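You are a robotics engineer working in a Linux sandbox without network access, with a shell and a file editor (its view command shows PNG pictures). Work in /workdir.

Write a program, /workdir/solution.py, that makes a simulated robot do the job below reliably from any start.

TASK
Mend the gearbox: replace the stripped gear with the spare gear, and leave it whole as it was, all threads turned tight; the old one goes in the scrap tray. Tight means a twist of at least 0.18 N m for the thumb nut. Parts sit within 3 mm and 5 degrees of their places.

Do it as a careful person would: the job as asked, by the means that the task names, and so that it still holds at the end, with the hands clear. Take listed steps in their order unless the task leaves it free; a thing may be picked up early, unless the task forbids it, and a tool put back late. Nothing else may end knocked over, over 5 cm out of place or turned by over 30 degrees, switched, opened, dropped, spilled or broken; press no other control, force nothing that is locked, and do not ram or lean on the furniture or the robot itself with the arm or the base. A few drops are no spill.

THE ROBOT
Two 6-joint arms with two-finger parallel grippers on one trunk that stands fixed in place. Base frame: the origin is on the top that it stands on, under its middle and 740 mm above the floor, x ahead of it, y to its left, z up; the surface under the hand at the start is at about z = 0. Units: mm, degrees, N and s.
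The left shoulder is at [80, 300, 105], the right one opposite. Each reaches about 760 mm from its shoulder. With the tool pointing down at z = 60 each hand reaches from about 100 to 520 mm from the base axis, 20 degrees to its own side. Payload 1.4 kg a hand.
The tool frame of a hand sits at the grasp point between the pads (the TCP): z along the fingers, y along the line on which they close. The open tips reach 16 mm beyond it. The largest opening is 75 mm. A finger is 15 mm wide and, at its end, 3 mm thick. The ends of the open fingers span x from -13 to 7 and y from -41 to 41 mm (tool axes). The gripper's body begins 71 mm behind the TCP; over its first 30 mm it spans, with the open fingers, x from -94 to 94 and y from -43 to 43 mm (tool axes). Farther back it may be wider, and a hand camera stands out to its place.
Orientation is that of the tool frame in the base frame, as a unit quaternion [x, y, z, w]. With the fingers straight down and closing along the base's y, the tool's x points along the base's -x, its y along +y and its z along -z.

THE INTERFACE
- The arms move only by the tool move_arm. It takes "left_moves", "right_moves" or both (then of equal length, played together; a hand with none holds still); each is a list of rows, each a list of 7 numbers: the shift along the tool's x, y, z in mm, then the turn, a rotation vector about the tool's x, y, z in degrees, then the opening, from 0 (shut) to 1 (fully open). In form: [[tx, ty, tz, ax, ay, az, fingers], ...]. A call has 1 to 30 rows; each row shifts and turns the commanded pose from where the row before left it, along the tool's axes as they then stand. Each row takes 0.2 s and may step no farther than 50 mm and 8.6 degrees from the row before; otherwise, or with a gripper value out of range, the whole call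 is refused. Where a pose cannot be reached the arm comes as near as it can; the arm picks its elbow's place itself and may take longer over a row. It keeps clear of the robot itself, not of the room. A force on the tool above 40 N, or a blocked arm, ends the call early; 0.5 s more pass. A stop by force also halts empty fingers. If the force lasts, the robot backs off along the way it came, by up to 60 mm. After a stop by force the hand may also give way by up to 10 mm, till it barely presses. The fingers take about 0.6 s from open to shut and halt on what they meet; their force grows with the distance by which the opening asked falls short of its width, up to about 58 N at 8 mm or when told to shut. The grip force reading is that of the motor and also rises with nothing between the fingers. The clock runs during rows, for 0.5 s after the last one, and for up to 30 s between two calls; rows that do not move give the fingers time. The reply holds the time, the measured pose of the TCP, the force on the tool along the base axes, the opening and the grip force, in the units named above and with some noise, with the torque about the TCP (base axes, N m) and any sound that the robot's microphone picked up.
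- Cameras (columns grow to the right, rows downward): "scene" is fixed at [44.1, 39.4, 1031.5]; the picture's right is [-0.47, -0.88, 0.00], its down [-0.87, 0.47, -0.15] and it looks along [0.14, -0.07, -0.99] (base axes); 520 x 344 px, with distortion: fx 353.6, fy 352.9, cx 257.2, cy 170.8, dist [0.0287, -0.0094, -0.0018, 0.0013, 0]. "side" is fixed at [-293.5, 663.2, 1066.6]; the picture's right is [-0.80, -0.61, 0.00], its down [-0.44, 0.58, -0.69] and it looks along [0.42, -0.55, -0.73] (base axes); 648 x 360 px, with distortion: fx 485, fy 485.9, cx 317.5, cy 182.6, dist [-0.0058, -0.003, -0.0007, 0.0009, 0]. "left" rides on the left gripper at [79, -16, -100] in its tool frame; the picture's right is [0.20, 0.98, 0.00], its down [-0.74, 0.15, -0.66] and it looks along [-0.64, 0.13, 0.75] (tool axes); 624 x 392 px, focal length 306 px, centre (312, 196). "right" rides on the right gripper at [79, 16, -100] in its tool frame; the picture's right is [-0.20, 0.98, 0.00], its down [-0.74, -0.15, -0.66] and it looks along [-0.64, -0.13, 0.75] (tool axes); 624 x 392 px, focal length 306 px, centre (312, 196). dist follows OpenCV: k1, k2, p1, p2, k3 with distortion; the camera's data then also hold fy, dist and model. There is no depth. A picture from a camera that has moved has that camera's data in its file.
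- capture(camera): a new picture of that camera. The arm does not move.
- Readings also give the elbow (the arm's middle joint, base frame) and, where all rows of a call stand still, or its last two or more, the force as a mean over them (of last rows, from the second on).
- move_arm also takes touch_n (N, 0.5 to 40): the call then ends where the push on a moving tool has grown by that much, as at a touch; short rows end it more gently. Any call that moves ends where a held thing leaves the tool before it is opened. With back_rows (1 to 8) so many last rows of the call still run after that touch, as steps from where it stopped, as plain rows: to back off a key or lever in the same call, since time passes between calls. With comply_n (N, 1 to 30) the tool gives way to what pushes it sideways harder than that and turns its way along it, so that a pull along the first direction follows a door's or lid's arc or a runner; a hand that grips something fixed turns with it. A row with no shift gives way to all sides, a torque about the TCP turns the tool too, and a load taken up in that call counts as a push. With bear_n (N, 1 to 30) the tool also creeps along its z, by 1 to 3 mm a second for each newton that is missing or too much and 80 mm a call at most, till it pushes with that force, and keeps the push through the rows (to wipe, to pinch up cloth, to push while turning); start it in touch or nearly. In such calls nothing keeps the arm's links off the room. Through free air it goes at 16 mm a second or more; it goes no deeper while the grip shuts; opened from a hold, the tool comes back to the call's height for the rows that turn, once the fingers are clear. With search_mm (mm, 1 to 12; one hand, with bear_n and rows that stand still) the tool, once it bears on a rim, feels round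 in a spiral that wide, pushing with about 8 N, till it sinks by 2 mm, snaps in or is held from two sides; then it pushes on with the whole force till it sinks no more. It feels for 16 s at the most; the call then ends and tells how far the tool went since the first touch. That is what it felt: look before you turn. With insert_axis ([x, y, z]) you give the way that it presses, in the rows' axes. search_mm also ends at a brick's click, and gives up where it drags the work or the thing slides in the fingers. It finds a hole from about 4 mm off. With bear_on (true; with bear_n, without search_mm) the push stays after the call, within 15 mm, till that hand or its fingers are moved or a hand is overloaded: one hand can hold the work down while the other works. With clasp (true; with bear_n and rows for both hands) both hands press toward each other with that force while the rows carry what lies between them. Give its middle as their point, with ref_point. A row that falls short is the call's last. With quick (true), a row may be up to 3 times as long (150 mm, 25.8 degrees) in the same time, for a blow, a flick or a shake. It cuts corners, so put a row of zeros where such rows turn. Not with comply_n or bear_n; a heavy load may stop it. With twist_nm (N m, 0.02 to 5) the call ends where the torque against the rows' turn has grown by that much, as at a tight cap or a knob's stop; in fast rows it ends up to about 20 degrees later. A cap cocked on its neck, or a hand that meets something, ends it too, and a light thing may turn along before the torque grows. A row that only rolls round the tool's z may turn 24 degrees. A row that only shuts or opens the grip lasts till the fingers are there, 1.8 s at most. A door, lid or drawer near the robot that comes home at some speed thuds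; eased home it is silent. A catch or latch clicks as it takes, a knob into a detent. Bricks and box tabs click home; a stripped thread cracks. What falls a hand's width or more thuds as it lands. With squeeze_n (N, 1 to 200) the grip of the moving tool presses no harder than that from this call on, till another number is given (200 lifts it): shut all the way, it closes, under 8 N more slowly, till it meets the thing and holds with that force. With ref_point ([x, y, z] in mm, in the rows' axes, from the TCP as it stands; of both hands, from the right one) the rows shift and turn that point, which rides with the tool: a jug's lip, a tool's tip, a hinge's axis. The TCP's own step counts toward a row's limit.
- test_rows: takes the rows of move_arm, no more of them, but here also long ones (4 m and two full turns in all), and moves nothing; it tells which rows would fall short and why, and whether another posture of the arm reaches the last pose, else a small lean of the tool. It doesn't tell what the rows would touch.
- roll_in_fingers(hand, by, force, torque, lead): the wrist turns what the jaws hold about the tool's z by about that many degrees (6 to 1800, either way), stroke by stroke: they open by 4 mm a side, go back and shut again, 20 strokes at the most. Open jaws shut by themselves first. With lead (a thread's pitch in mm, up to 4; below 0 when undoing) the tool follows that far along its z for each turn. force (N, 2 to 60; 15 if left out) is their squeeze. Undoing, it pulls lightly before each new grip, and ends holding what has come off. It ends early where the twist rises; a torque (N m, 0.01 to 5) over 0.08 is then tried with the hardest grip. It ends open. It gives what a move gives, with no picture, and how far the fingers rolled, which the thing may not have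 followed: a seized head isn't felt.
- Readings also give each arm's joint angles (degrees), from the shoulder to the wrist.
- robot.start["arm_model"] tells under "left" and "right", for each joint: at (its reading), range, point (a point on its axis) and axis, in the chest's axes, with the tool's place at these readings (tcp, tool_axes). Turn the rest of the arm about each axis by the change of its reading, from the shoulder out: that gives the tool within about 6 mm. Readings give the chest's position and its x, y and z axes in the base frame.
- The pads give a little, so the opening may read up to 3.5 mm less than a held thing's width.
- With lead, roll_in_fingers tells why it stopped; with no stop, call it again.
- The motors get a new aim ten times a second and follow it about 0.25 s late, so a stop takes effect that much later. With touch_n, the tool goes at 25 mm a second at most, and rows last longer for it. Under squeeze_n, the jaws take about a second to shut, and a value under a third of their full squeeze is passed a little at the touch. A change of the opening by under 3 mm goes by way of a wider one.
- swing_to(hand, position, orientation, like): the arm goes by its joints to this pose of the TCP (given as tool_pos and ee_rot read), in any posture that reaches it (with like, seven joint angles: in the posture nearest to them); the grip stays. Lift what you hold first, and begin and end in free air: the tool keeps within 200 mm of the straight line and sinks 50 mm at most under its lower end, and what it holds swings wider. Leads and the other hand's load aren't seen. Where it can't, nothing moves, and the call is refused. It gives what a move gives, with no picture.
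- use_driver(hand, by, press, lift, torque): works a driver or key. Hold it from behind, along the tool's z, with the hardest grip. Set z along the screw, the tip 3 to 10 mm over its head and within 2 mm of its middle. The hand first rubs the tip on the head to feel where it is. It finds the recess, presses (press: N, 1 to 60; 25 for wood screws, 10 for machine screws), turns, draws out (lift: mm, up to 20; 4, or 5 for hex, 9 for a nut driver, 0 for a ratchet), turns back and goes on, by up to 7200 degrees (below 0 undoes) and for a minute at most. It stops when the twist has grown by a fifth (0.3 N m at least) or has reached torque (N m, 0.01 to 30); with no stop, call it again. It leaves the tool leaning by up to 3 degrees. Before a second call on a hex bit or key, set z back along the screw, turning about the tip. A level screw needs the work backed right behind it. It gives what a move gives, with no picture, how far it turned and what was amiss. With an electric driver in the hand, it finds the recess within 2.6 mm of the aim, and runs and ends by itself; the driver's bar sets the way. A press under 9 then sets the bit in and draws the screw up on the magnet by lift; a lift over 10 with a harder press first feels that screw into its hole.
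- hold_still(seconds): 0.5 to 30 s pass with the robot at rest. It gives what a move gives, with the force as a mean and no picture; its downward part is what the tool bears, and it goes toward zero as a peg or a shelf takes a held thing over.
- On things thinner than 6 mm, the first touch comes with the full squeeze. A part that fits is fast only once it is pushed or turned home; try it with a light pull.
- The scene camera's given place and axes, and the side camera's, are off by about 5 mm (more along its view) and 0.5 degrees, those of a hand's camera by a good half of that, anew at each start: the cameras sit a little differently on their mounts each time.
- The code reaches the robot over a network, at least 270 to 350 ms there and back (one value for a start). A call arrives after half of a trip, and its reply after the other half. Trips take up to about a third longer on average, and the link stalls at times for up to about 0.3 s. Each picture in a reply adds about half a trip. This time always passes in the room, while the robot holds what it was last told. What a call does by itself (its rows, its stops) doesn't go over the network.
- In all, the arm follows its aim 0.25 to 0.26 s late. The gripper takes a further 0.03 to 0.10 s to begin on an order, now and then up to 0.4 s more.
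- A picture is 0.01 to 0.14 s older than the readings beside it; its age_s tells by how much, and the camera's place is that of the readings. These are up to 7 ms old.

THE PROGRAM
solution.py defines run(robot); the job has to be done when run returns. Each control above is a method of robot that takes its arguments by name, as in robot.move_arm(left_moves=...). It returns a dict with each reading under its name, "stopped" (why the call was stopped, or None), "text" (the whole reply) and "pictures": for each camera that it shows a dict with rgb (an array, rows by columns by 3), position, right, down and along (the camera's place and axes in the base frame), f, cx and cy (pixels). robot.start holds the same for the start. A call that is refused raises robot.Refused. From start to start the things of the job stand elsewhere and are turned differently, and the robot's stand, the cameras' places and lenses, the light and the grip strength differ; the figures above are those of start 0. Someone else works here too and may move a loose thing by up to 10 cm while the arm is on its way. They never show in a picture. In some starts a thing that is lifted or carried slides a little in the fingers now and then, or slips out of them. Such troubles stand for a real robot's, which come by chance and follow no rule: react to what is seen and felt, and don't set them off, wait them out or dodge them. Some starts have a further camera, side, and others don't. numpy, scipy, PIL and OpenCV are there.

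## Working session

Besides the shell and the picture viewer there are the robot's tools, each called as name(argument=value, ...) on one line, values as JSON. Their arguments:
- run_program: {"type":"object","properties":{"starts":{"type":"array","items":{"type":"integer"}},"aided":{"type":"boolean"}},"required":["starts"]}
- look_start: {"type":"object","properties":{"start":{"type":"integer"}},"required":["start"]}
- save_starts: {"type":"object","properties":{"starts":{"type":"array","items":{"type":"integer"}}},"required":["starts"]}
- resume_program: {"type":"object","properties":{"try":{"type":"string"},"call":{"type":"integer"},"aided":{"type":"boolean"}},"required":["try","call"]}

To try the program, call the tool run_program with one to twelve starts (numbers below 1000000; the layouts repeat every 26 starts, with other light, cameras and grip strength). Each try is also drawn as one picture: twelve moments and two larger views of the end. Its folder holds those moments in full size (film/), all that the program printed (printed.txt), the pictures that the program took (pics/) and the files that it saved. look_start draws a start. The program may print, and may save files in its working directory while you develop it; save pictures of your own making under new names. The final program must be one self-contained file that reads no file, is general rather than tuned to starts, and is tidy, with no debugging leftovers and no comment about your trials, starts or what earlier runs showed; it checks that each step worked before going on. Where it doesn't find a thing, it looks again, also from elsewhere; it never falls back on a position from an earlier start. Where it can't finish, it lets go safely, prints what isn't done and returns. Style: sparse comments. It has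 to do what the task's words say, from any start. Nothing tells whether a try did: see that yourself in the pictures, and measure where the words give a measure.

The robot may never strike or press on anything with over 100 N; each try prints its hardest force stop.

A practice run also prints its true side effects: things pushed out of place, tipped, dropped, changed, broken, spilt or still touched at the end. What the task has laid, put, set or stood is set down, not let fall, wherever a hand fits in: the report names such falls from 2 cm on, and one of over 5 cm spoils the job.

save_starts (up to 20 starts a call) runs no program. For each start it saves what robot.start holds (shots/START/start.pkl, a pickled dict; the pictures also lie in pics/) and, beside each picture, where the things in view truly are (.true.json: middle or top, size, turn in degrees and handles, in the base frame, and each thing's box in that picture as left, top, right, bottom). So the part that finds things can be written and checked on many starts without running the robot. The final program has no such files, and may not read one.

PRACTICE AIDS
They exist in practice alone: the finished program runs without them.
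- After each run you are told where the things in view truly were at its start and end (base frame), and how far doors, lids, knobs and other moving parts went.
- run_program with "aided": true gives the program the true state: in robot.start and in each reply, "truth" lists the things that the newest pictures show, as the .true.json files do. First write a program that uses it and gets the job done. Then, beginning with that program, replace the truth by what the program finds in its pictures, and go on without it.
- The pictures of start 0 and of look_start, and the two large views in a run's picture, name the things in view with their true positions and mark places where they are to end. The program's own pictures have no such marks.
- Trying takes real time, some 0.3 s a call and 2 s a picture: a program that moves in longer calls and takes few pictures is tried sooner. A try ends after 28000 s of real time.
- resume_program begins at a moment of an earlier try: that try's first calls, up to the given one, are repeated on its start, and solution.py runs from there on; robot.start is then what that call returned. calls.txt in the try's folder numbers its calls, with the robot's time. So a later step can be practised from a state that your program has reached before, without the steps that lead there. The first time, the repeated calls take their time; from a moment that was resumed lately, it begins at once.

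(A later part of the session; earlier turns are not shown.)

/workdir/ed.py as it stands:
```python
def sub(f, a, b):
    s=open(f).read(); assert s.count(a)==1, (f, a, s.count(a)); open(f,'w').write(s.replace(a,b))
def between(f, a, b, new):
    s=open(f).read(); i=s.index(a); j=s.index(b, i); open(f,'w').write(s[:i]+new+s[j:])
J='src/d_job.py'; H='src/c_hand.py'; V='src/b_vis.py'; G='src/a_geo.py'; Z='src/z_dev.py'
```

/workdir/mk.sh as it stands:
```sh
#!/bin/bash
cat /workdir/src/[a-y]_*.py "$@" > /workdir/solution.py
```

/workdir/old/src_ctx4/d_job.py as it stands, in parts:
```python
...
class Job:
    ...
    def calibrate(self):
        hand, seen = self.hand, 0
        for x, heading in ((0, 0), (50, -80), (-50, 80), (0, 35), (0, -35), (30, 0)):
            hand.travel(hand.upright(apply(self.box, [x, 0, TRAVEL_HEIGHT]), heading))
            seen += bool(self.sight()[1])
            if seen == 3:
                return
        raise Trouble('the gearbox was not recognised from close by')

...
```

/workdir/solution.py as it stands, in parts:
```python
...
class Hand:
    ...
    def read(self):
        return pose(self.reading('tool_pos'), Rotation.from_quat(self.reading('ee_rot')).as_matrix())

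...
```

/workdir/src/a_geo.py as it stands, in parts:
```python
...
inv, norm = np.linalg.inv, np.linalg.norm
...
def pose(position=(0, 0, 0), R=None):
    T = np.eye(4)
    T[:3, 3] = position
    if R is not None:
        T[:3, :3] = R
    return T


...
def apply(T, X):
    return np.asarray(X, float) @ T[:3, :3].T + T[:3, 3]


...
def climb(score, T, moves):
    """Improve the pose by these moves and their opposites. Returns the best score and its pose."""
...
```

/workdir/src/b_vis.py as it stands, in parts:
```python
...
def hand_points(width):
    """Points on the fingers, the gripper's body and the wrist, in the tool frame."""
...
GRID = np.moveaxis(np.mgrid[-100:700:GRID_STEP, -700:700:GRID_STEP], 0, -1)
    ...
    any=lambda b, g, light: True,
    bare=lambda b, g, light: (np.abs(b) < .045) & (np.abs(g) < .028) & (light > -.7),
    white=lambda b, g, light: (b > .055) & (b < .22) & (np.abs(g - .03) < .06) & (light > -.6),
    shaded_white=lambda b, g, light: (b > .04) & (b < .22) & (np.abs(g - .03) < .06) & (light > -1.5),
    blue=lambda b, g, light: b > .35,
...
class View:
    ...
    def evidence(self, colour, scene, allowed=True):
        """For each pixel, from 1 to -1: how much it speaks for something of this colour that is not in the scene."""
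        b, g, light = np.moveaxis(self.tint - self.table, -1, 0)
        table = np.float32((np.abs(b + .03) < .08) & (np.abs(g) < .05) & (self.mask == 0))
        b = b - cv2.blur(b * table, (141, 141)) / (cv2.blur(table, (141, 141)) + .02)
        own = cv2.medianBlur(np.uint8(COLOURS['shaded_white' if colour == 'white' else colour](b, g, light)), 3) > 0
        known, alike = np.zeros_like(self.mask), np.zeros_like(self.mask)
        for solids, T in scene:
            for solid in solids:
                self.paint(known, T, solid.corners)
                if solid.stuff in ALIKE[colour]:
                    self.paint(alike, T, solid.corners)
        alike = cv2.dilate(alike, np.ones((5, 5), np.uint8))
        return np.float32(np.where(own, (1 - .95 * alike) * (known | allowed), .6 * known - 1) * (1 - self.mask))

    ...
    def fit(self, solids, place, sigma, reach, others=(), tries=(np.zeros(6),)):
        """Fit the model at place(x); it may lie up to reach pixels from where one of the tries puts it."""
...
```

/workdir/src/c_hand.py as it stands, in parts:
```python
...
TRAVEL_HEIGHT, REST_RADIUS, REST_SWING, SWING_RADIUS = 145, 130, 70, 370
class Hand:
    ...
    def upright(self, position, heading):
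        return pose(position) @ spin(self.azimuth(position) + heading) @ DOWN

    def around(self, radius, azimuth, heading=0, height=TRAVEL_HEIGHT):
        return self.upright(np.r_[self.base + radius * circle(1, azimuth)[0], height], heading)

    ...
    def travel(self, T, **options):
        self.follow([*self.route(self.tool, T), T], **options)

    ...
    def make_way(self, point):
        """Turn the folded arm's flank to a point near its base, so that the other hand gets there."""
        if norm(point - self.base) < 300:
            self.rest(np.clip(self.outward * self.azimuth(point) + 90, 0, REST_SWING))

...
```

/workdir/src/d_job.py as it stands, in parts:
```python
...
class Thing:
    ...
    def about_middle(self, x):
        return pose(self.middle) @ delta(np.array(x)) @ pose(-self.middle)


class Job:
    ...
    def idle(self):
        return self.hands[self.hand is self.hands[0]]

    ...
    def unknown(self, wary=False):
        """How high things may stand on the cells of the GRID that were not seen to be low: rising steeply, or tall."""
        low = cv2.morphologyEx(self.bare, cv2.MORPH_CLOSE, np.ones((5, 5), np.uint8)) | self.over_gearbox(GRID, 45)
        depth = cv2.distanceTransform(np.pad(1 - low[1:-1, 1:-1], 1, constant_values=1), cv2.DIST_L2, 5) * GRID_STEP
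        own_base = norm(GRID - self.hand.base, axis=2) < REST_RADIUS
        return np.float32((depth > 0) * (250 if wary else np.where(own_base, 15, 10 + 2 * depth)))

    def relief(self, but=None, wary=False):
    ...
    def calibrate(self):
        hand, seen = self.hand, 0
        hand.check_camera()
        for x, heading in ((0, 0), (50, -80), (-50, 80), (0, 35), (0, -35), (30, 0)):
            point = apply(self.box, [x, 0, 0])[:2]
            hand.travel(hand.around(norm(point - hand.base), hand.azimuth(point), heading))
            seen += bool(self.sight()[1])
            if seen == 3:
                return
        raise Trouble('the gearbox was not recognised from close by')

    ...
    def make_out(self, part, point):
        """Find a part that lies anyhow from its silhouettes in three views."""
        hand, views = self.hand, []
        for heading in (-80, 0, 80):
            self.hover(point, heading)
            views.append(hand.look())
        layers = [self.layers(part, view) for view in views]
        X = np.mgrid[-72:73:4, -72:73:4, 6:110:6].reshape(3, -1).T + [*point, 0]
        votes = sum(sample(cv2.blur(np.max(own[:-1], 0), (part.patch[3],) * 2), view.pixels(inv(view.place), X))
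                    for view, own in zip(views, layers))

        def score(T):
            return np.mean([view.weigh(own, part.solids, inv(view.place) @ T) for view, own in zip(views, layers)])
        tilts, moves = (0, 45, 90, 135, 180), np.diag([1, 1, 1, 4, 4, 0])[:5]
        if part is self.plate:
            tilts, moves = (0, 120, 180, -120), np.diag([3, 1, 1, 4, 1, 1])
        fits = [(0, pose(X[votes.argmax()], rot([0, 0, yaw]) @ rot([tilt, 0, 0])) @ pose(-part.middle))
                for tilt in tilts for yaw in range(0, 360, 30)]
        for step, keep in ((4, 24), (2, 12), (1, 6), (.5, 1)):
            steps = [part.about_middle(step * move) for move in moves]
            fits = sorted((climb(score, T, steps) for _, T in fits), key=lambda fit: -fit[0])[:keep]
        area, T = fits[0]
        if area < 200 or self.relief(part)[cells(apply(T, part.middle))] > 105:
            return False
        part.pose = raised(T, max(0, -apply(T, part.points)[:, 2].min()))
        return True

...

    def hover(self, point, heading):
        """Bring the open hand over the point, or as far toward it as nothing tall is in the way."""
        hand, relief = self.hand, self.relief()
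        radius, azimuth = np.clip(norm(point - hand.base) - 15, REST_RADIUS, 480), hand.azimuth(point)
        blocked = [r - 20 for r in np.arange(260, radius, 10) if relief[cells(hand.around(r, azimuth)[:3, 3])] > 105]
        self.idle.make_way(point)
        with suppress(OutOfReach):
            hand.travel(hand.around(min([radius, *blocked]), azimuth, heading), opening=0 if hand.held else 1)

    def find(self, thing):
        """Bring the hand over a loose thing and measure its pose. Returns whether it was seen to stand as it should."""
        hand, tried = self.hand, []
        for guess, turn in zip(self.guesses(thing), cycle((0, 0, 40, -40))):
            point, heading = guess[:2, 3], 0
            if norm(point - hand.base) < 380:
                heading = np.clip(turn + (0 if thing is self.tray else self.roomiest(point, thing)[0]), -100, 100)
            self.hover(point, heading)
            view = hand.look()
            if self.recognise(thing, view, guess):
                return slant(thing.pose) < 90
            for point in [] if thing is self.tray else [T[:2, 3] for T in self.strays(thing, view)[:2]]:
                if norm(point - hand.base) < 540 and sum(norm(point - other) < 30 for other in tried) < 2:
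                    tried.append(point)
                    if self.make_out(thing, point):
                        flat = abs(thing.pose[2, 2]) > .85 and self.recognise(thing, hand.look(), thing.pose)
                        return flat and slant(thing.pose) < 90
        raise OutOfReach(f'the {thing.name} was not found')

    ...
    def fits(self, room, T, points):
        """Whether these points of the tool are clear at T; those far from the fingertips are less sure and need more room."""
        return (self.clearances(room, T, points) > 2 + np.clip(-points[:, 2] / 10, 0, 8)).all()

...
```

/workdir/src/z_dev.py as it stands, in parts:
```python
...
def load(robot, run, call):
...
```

View /workdir/start0/pics/000_side.png

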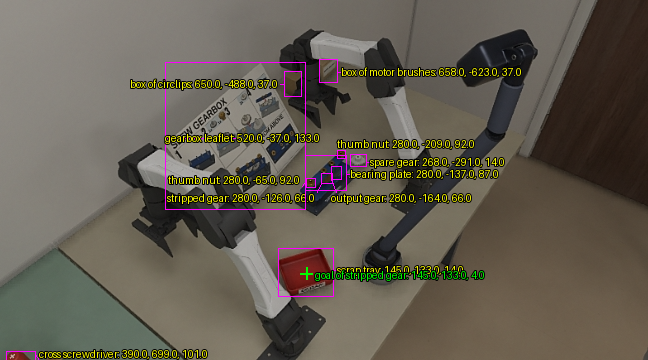

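```bash
cd /workdir && python - <<'EOF'
from ed import *
sub(J, """            point = apply(self.box, [x, 0, 0])[:2]
            hand.travel(hand.around(norm(point - hand.base), hand.azimuth(point), heading))
""", """            hand.travel(hand.upright(apply(self.box, [x, 0, TRAVEL_HEIGHT]), heading))
""")
between(J, "    def hover(self, point, heading):", "    def find(self, thing):", '''    def hover(self, point, heading):
        """Bring the hand over the point, or as far toward it as nothing tall is in the way."""
        hand, room, points = self.hand, self.room(self.hand.held, wary=False), hand_points(75)
        radius, azimuth = np.clip(norm(point - hand.base) - 15, REST_RADIUS, 480), hand.azimuth(point)
        blocked = [r - 10 for r in np.arange(260, radius, 10) if not self.fits(room, hand.around(r, azimuth, heading), points)]
        self.idle.make_way(point)
        with suppress(OutOfReach):
            hand.travel(hand.around(min([radius, *blocked]), azimuth, heading), opening=0 if hand.held else 1)

''')
sub(J, """        own_base = norm(GRID - self.hand.base, axis=2) < REST_RADIUS
        return np.float32((depth > 0) * (250 if wary else np.where(own_base, 15, 10 + 2 * depth)))
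""", """        by_base = np.any([norm(GRID - hand.base, axis=2) < REST_RADIUS for hand in self.hands], 0)
        return np.float32((depth > 0) * (250 if wary else np.where(by_base, 15, 10 + 2 * depth)))
""")
EOF
./mk.sh src/z_dev.py; ls runs | tail -30; cat ev.py | head -20; cat lg.py | head -30
```

```text
026_start405
027_start0
027_start1
027_start10
027_start2
027_start3
027_start4
027_start5
027_start6
027_start7
027_start9
028_start0
028_start1
028_start2
028_start3
028_start4
028_start5
029_start9
030_start9
031_start9
032_start9
033_start9
034_start13
034_start14
034_start15
034_start16
034_start18
034_start21
034_start26
034_start27
import sys, pickle, lg
src=open('src/a_geo.py').read()+open('src/b_vis.py').read()+open('src/c_hand.py').read()+open('src/d_job.py').read()+open('src/z_dev.py').read()
exec(src)
def at(run, call, L=None):
    """job and view at a capture call"""
    L = L or lg.log(run); e = L[call-1]
    job = revive(None, run, call); job.bare = job.bare.copy()
    cam = e['kw']['camera']; p = e['r']['pictures'][cam]
    if cam in ('left','right'):
        job.hand = job.hands[cam=='right']
        view = View(p, e['tool'] @ e['mount'], e['table']); view.hide_hand(e['mount'], e['width'])
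    else:
        view = View(p); view.table = view.table_tint()
    return job, view, e
if __name__=='__main__':
    run, idx = sys.argv[1], int(sys.argv[2]); L=lg.log(run); ims=[]
    for c in map(int, sys.argv[3:]):
        job, view, e = at(run, c, L); part = job.things[idx]
        ev = np.max(job.layers(part, view)[:-1], 0)
        ims += [view.rgb.astype(np.uint8), np.uint8(np.dstack([127+127*ev]*3))]
import pickle, cv2, numpy as np
def log(run):
    L = pickle.load(open(f'/workdir/runs/{run}/log.pkl','rb'))
    for e in L:
        for p in e['r'].get('pictures', {}).values(): p['rgb'] = cv2.imdecode(p['rgb'], 1)
    return L
def pics(L): return {e['call']: e for e in L if e['name']=='capture'}
def pic(e): return e['r']['pictures'][e['kw']['camera']]
def sheet(ims, cols, name='v/a.png', labels=None):
    h=max(i.shape[0] for i in ims); w=max(i.shape[1] for i in ims); rows=-(-len(ims)//cols)
    out=np.zeros((rows*h, cols*w,3),np.uint8)
    for k,i in enumerate(ims):
        out[k//cols*h:k//cols*h+i.shape[0], k%cols*w:k%cols*w+i.shape[1]]=i[:,:,::-1]
        if labels: cv2.putText(out,str(labels[k]),(k%cols*w+4,k//cols*h+16),0,.55,(0,0,255),2)
    cv2.imwrite('/workdir/'+name,out)
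if __name__=='__main__':
    import sys
    P=pics(log(sys.argv[1]))
    if len(sys.argv)==2: print([(k,e['where'][-3:]) for k,e in P.items()])
    else: 
        ks=[int(k) for k in sys.argv[2:]]; sheet([pic(P[k])['rgb'] for k in ks], 3 if len(ks)>4 else 2, labels=ks)
```

```bash
cd /workdir && cat > t34.py <<'EOF'
from ev import *
import glob, os
for d in sorted(glob.glob('runs/0[23]*/states.pkl')):
    run=d.split('/')[1]
    if run[:3] not in ('022','023','024','025','027','028','034'): continue
    st=pickle.load(open(d,'rb')); ks=sorted(st)
    if len(ks)<4: continue
    try: job=load(None,run,ks[3])
    except Exception as e: real_print(run,'ERR',e); continue
    h=job.hand; h.held=None; room=job.room(wary=False); out=[]
    for t in (job.spare,job.tray):
        if t.pose is None: continue
        point=t.pose[:2,3]; radius, az = np.clip(norm(point - h.base) - 15, REST_RADIUS, 480), h.azimuth(point)
        rs=[min([radius]+[r-10 for r in np.arange(260,radius,10) if not job.fits(room,h.around(r,az,hd),hand_points(75))]) for hd in (0,-80,80)]
        out.append((t.name[:5],round(radius),[round(r) for r in rs]))
    real_print(run,out)
EOF
OMP_NUM_THREADS=1 python t34.py
```

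```text
023_start59 [('spare', 480, [480, 480, 480]), ('scrap', 480, [480, 480, 480])]
023_start62 [('spare', 396, [396, 396, 396]), ('scrap', 368, [368, 368, 368])]
023_start64 [('spare', 162, [162, 162, 162]), ('scrap', 480, [480, 480, 480])]
023_start65 [('spare', 155, [155, 155, 155]), ('scrap', 305, [305, 305, 305])]
023_start67 [('spare', 184, [184, 184, 184]), ('scrap', 424, [424, 424, 424])]
023_start74 [('spare', 163, [163, 163, 163]), ('scrap', 419, [419, 419, 419])]
023_start75 [('spare', 179, [179, 179, 179]), ('scrap', 480, [480, 480, 480])]
023_start77 [('spare', 130, [130, 130, 130]), ('scrap', 291, [291, 291, 291])]
024_start67 [('spare', 217, [217, 217, 217]), ('scrap', 426, [426, 426, 426])]
027_start0 [('spare', 205, [205, 205, 205]), ('scrap', 426, [426, 426, 426])]
027_start1 [('spare', 287, [287, 287, 287]), ('scrap', 284, [284, 284, 284])]
027_start10 [('spare', 386, [386, 386, 386]), ('scrap', 352, [352, 352, 352])]
027_start2 [('spare', 228, [228, 228, 228]), ('scrap', 473, [473, 473, 473])]
027_start3 [('spare', 191, [191, 191, 191]), ('scrap', 414, [414, 414, 414])]
027_start4 [('spare', 251, [251, 251, 251]), ('scrap', 408, [408, 408, 408])]
027_start5 [('spare', 341, [341, 341, 341]), ('scrap', 308, [308, 308, 308])]
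027_start6 [('spare', 220, [220, 220, 220]), ('scrap', 371, [371, 371, 371])]
027_start7 [('spare', 130, [130, 130, 130]), ('scrap', 480, [480, 480, 480])]
027_start9 [('spare', 352, [352, 352, 352]), ('scrap', 404, [404, 404, 404])]
028_start0 [('spare', 205, [205, 205, 205]), ('scrap', 426, [426, 426, 426])]
028_start1 [('spare', 288, [288, 288, 288]), ('scrap', 284, [284, 284, 284])]
028_start2 [('spare', 228, [228, 228, 228]), ('scrap', 473, [473, 473, 473])]
028_start3 [('spare', 191, [191, 191, 191]), ('scrap', 414, [414, 414, 414])]
028_start4 [('spare', 251, [251, 251, 251]), ('scrap', 408, [408, 408, 408])]
028_start5 [('spare', 342, [342, 342, 342]), ('scrap', 308, [308, 308, 308])]
034_start13 [('spare', 156, [156, 156, 156]), ('scrap', 304, [304, 304, 304])]
034_start14 [('spare', 345, [345, 345, 345]), ('scrap', 470, [470, 470, 470])]
034_start15 [('spare', 176, [176, 176, 176]), ('scrap', 420, [420, 420, 420])]
034_start16 [('spare', 196, [196, 196, 196]), ('scrap', 269, [269, 269, 269])]
034_start18 [('spare', 334, [334, 334, 334]), ('scrap', 381, [381, 381, 381])]
034_start21 [('spare', 395, [395, 395, 395]), ('scrap', 388, [388, 388, 388])]
034_start26 [('spare', 196, [196, 196, 196]), ('scrap', 424, [424, 424, 424])]
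034_start27 [('spare', 282, [282, 282, 282]), ('scrap', 293, [293, 293, 293])]
```

```bash
cd /workdir && OMP_NUM_THREADS=1 timeout 550 python t32.py > v/t32_before.txt; python - <<'EOF'
from ed import *
sub(J, """        for step, keep in ((4, 24), (2, 12), (1, 6), (.5, 1)):
            steps = [part.about_middle(step * move) for move in moves]
            fits = sorted((climb(score, T, steps) for _, T in fits), key=lambda fit: -fit[0])[:keep]
""", """        for step, keep in ((4, 24), (2, 10), (2, 8), (1, 4), (.5, 1)):
            steps = [part.about_middle(step * move) for move in moves]
            flipped = [(0, fits[0][1] @ part.about_middle([0, 0, 0, *turn])) for turn in 180 * np.eye(3)]
            fits = sorted((climb(score, T, steps) for _, T in fits + flipped), key=lambda fit: -fit[0])[:keep]
""")
EOF
cat v/t32_before.txt | grep -E "<<<<|FALSE|MISSED"
```

```text
0 028_start0 199 plate True 3s tilt 165 true 15 err [ 5. -2.  1.] <<<<
1 028_start0 214 plate True 3s tilt 12 true 15 err [ 5.  0. 12.] <<<<
2 028_start0 229 plate True 3s tilt 170 true 15 err [ 1. -1. -2.] <<<<
3 028_start0 320  gear True 2s tilt 0 true 180 err [1. 1. 0.] <<<<
4 028_start2 252  gear True 2s tilt 160 true 0 err [ 1. -0.  2.] <<<<
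11 028_start4 473 plate True 3s tilt 171 true 5 err [-2.  2. -2.] <<<<
12 028_start4 515 plate True 3s tilt 175 true 0 err [0. 0. 0.] <<<<
18 030_start9 70 plate True 3s tilt 10 FALSE
33 034_start13 272  gear True 2s tilt 159 true 0 err [1. 3. 2.] <<<<
35 034_start13 450  gear True 2s tilt 42 FALSE
37 034_start13 477  gear True 2s tilt 3 FALSE
45 034_start15 234  gear True 2s tilt 169 true 0 err [0. 0. 1.] <<<<
46 034_start15 401 plate True 3s tilt 174 true 0 err [-0.  2.  2.] <<<<
51 034_start26 405 plate True 3s tilt 176 true 0 err [-0. -0.  0.] <<<<
52 034_start26 481 plate True 3s tilt 172 true 0 err [-1.  0.  1.] <<<<
58 034_start27 340 plate True 3s tilt 173 true 18 err [ 5.  1. -0.] <<<<
61 034_start27 518  gear True 2s tilt 68 FALSE
62 034_start27 552  gear True 2s tilt 34 FALSE
63 034_start27 578  gear True 2s tilt 35 FALSE
64 034_start27 664  gear True 2s tilt 0 true 180 err [-4. -2.  0.] <<<<
65 034_start27 710  gear True 2s tilt 73 FALSE
```

```bash
cd /workdir && OMP_NUM_THREADS=1 timeout 570 python t32.py > v/t32_after.txt; grep -E "<<<<|FALSE|MISSED" v/t32_after.txt; wc -l v/t32_after.txt
```

```text
3 028_start0 320  gear True 2s tilt 1 true 180 err [0. 1. 0.] <<<<
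4 028_start2 252  gear True 2s tilt 158 true 0 err [ 1. -1.  2.] <<<<
18 030_start9 70 plate True 3s tilt 10 FALSE
33 034_start13 272  gear True 2s tilt 159 true 0 err [2. 3. 2.] <<<<
35 034_start13 450  gear True 2s tilt 43 FALSE
37 034_start13 477  gear True 2s tilt 2 FALSE
61 034_start27 518  gear True 2s tilt 68 FALSE
62 034_start27 552  gear True 2s tilt 145 FALSE
63 034_start27 578  gear True 2s tilt 39 FALSE
64 034_start27 664  gear True 2s tilt 3 true 180 err [-3. -2.  1.] <<<<
65 034_start27 710  gear True 2s tilt 70 FALSE
66 v/t32_after.txt
```

```bash
cd /workdir && OMP_NUM_THREADS=1 python t33.py 18 35 37 61 65
```

```text
(no output)
```

View /workdir/v/a.png

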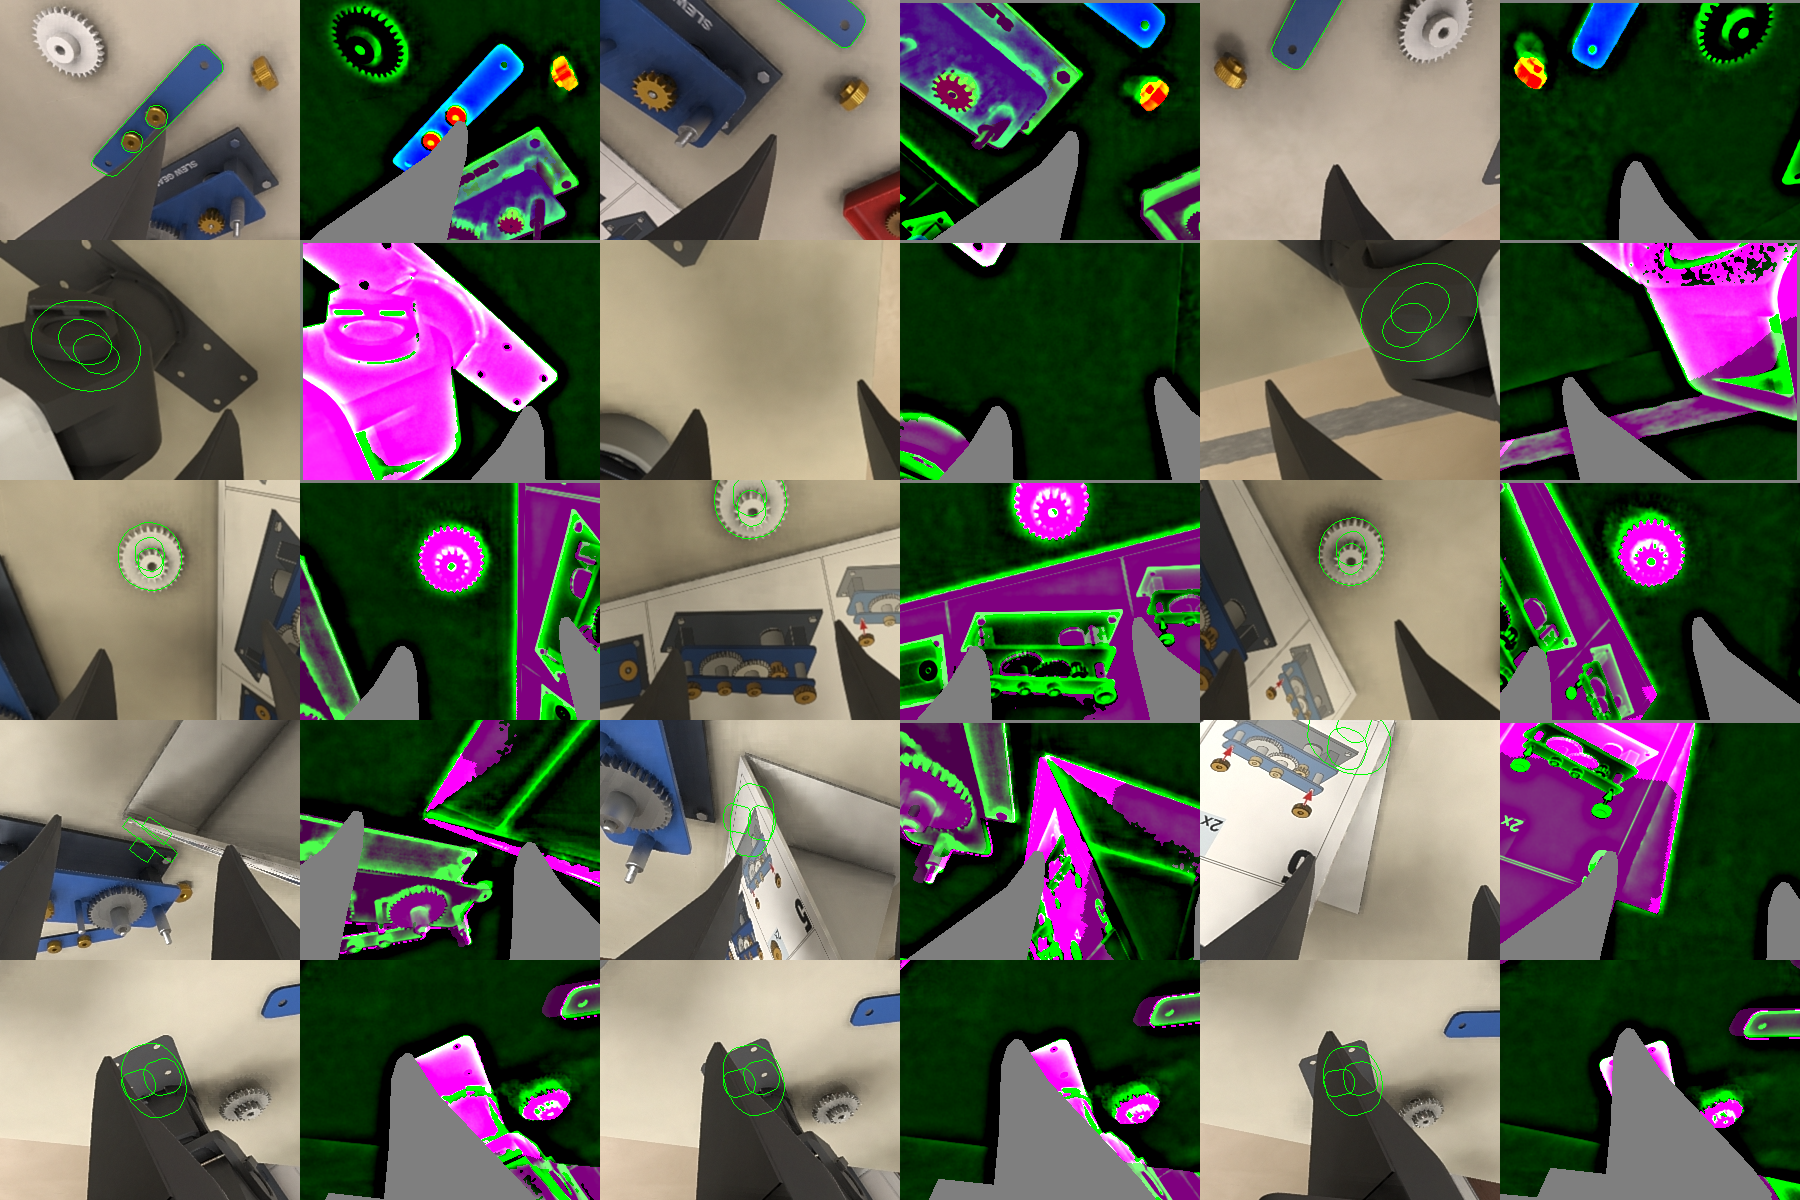

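```bash
cd /workdir && python - <<'EOF'
from ed import *
sub(V, """        b = b - cv2.blur(b * table, (141, 141)) / (cv2.blur(table, (141, 141)) + .02)
""", """        b, light = (x - cv2.blur(x * table, (141, 141)) / (cv2.blur(table, (141, 141)) + .02) for x in (b, light))
""")
sub(V, "(light > -1.5),", "(light > -.7),")
EOF
OMP_NUM_THREADS=1 python t33.py 33 35 37 65 64 3 4
```

```text
(no output)
```

View /workdir/v/a.png

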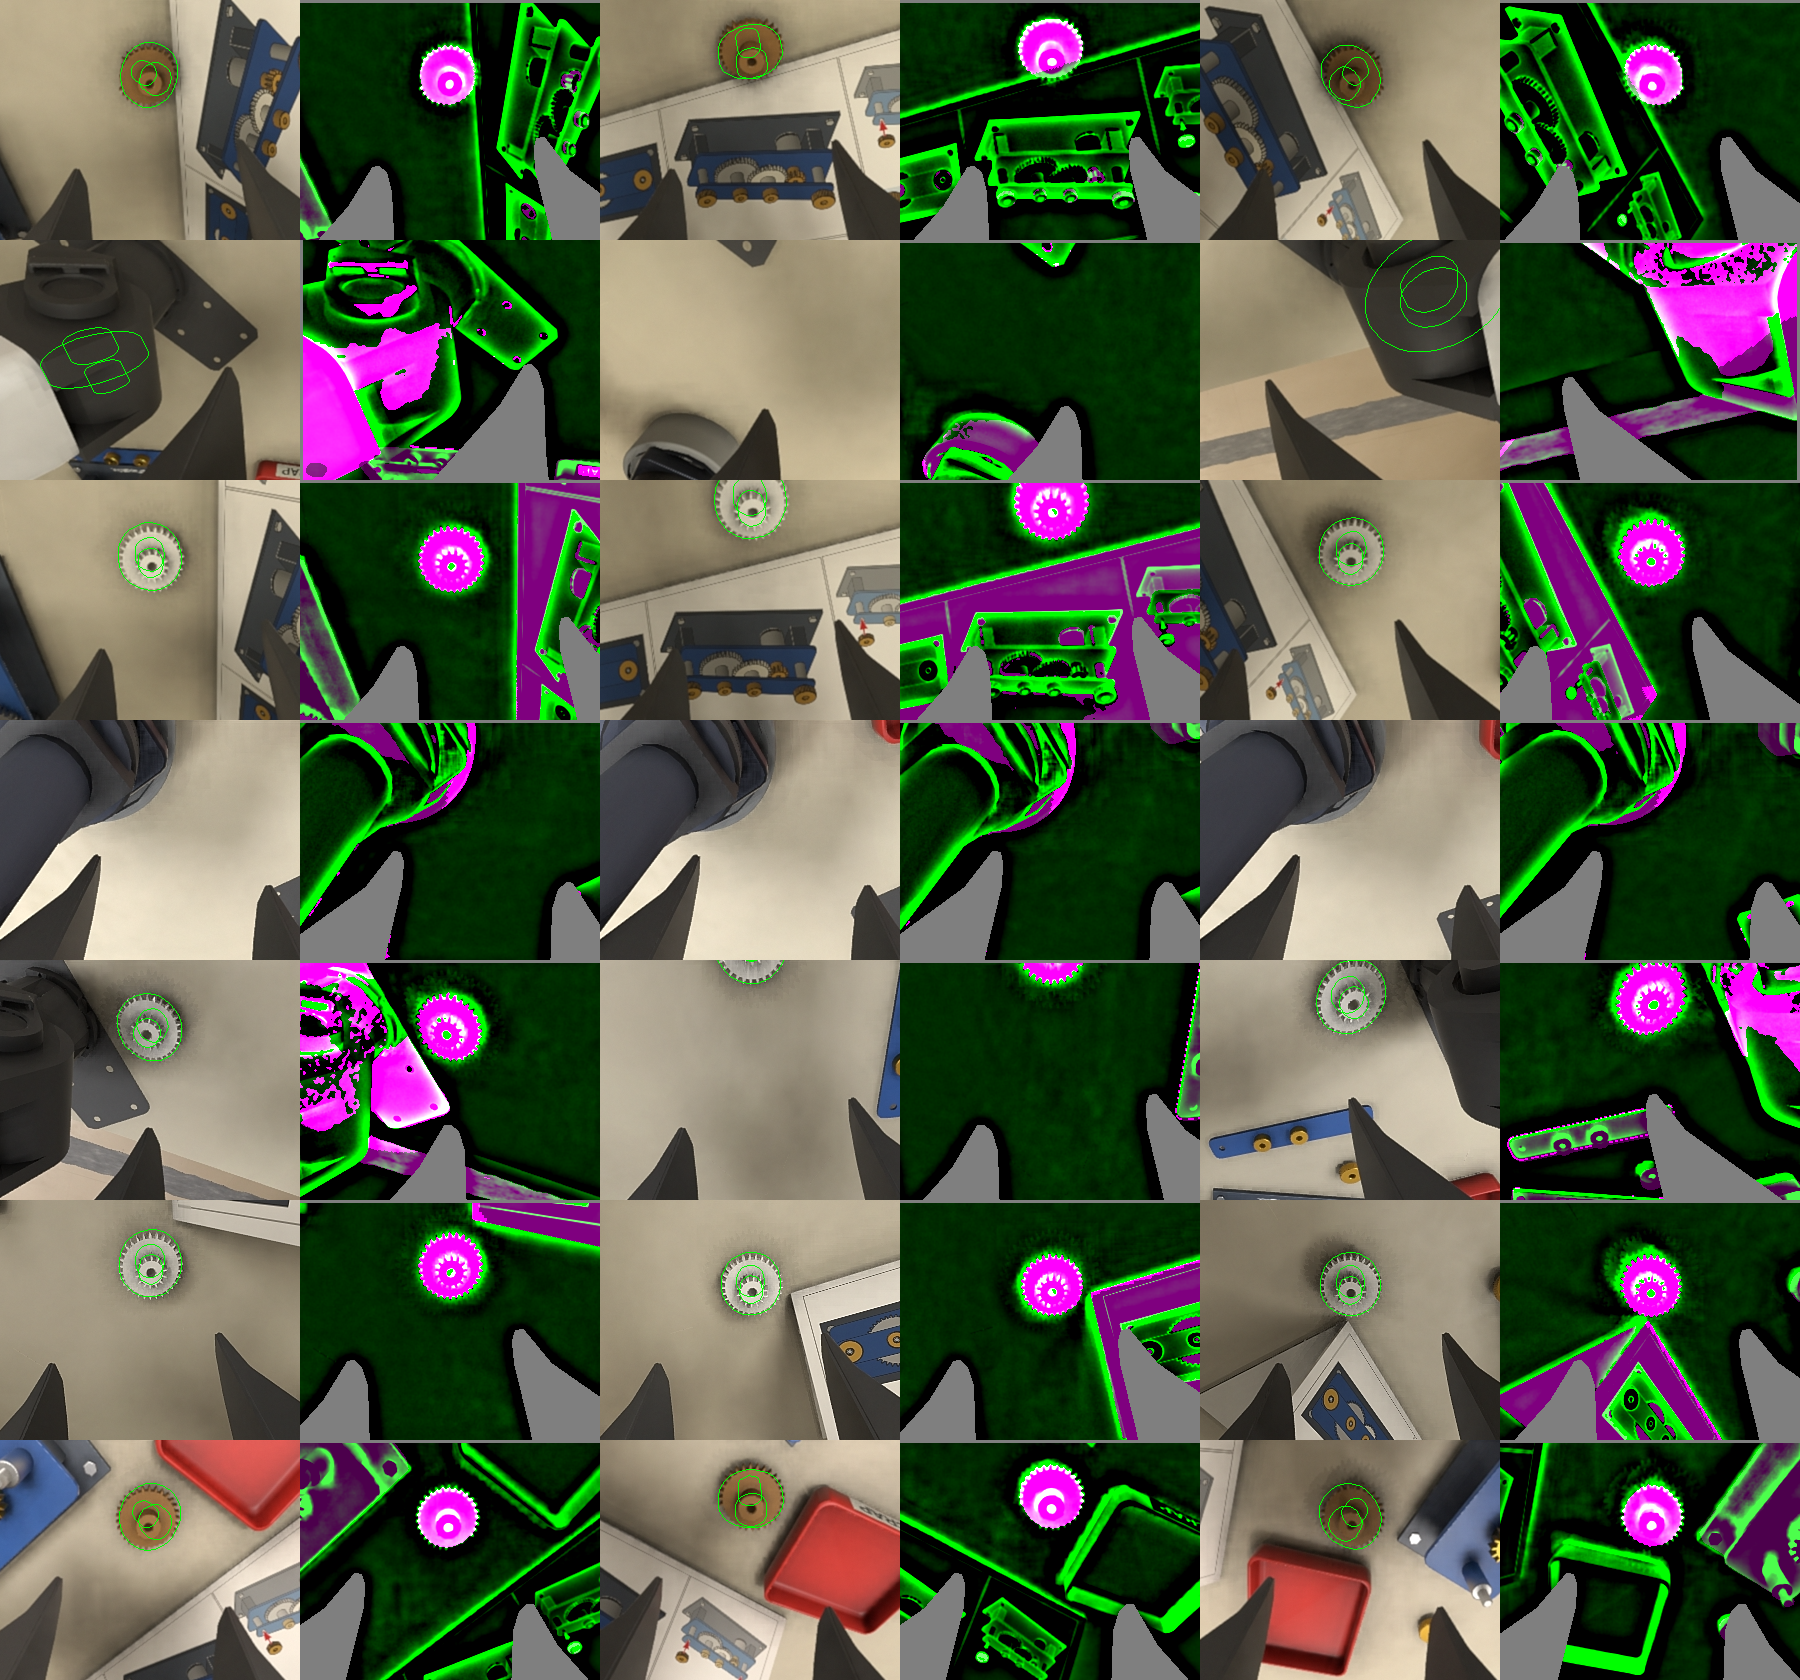

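```bash
cd /workdir && python - <<'EOF'
from ed import *
sub(V, "(np.abs(g) < .05) & (self.mask == 0))", "(np.abs(g) < .05) & (light > -.8) & (self.mask == 0))")
sub(J, """        by_base = np.any([norm(GRID - hand.base, axis=2) < REST_RADIUS for hand in self.hands], 0)
""", """        by_base = np.any([np.abs(norm(GRID - hand.base, axis=2) - 95) < 35 for hand in self.hands], 0)
""")
EOF
OMP_NUM_THREADS=1 timeout 570 python t32.py > v/t32_after.txt; grep -E "<<<<|FALSE|MISSED" v/t32_after.txt; wc -l v/t32_after.txt
```

```text
3 028_start0 320  gear True 2s tilt 3 true 180 err [1. 2. 1.] <<<<
4 028_start2 252  gear True 2s tilt 158 true 0 err [ 2. -0.  2.] <<<<
18 030_start9 70 plate True 3s tilt 10 FALSE
33 034_start13 272  gear True 2s tilt 159 true 0 err [2. 3. 2.] <<<<
37 034_start13 477  gear True 2s tilt 2 FALSE
61 034_start27 518  gear True 2s tilt 68 FALSE
62 034_start27 552  gear True 2s tilt 143 FALSE
63 034_start27 578  gear True 2s tilt 36 FALSE
64 034_start27 664  gear True 2s tilt 0 true 180 err [-4. -2.  0.] <<<<
66 v/t32_after.txt
```

```bash
cd /workdir && ./mk.sh src/z_dev.py src/zz_drop.py && python -c "import ast;ast.parse(open('solution.py').read())"
```

```text
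(no output)
```

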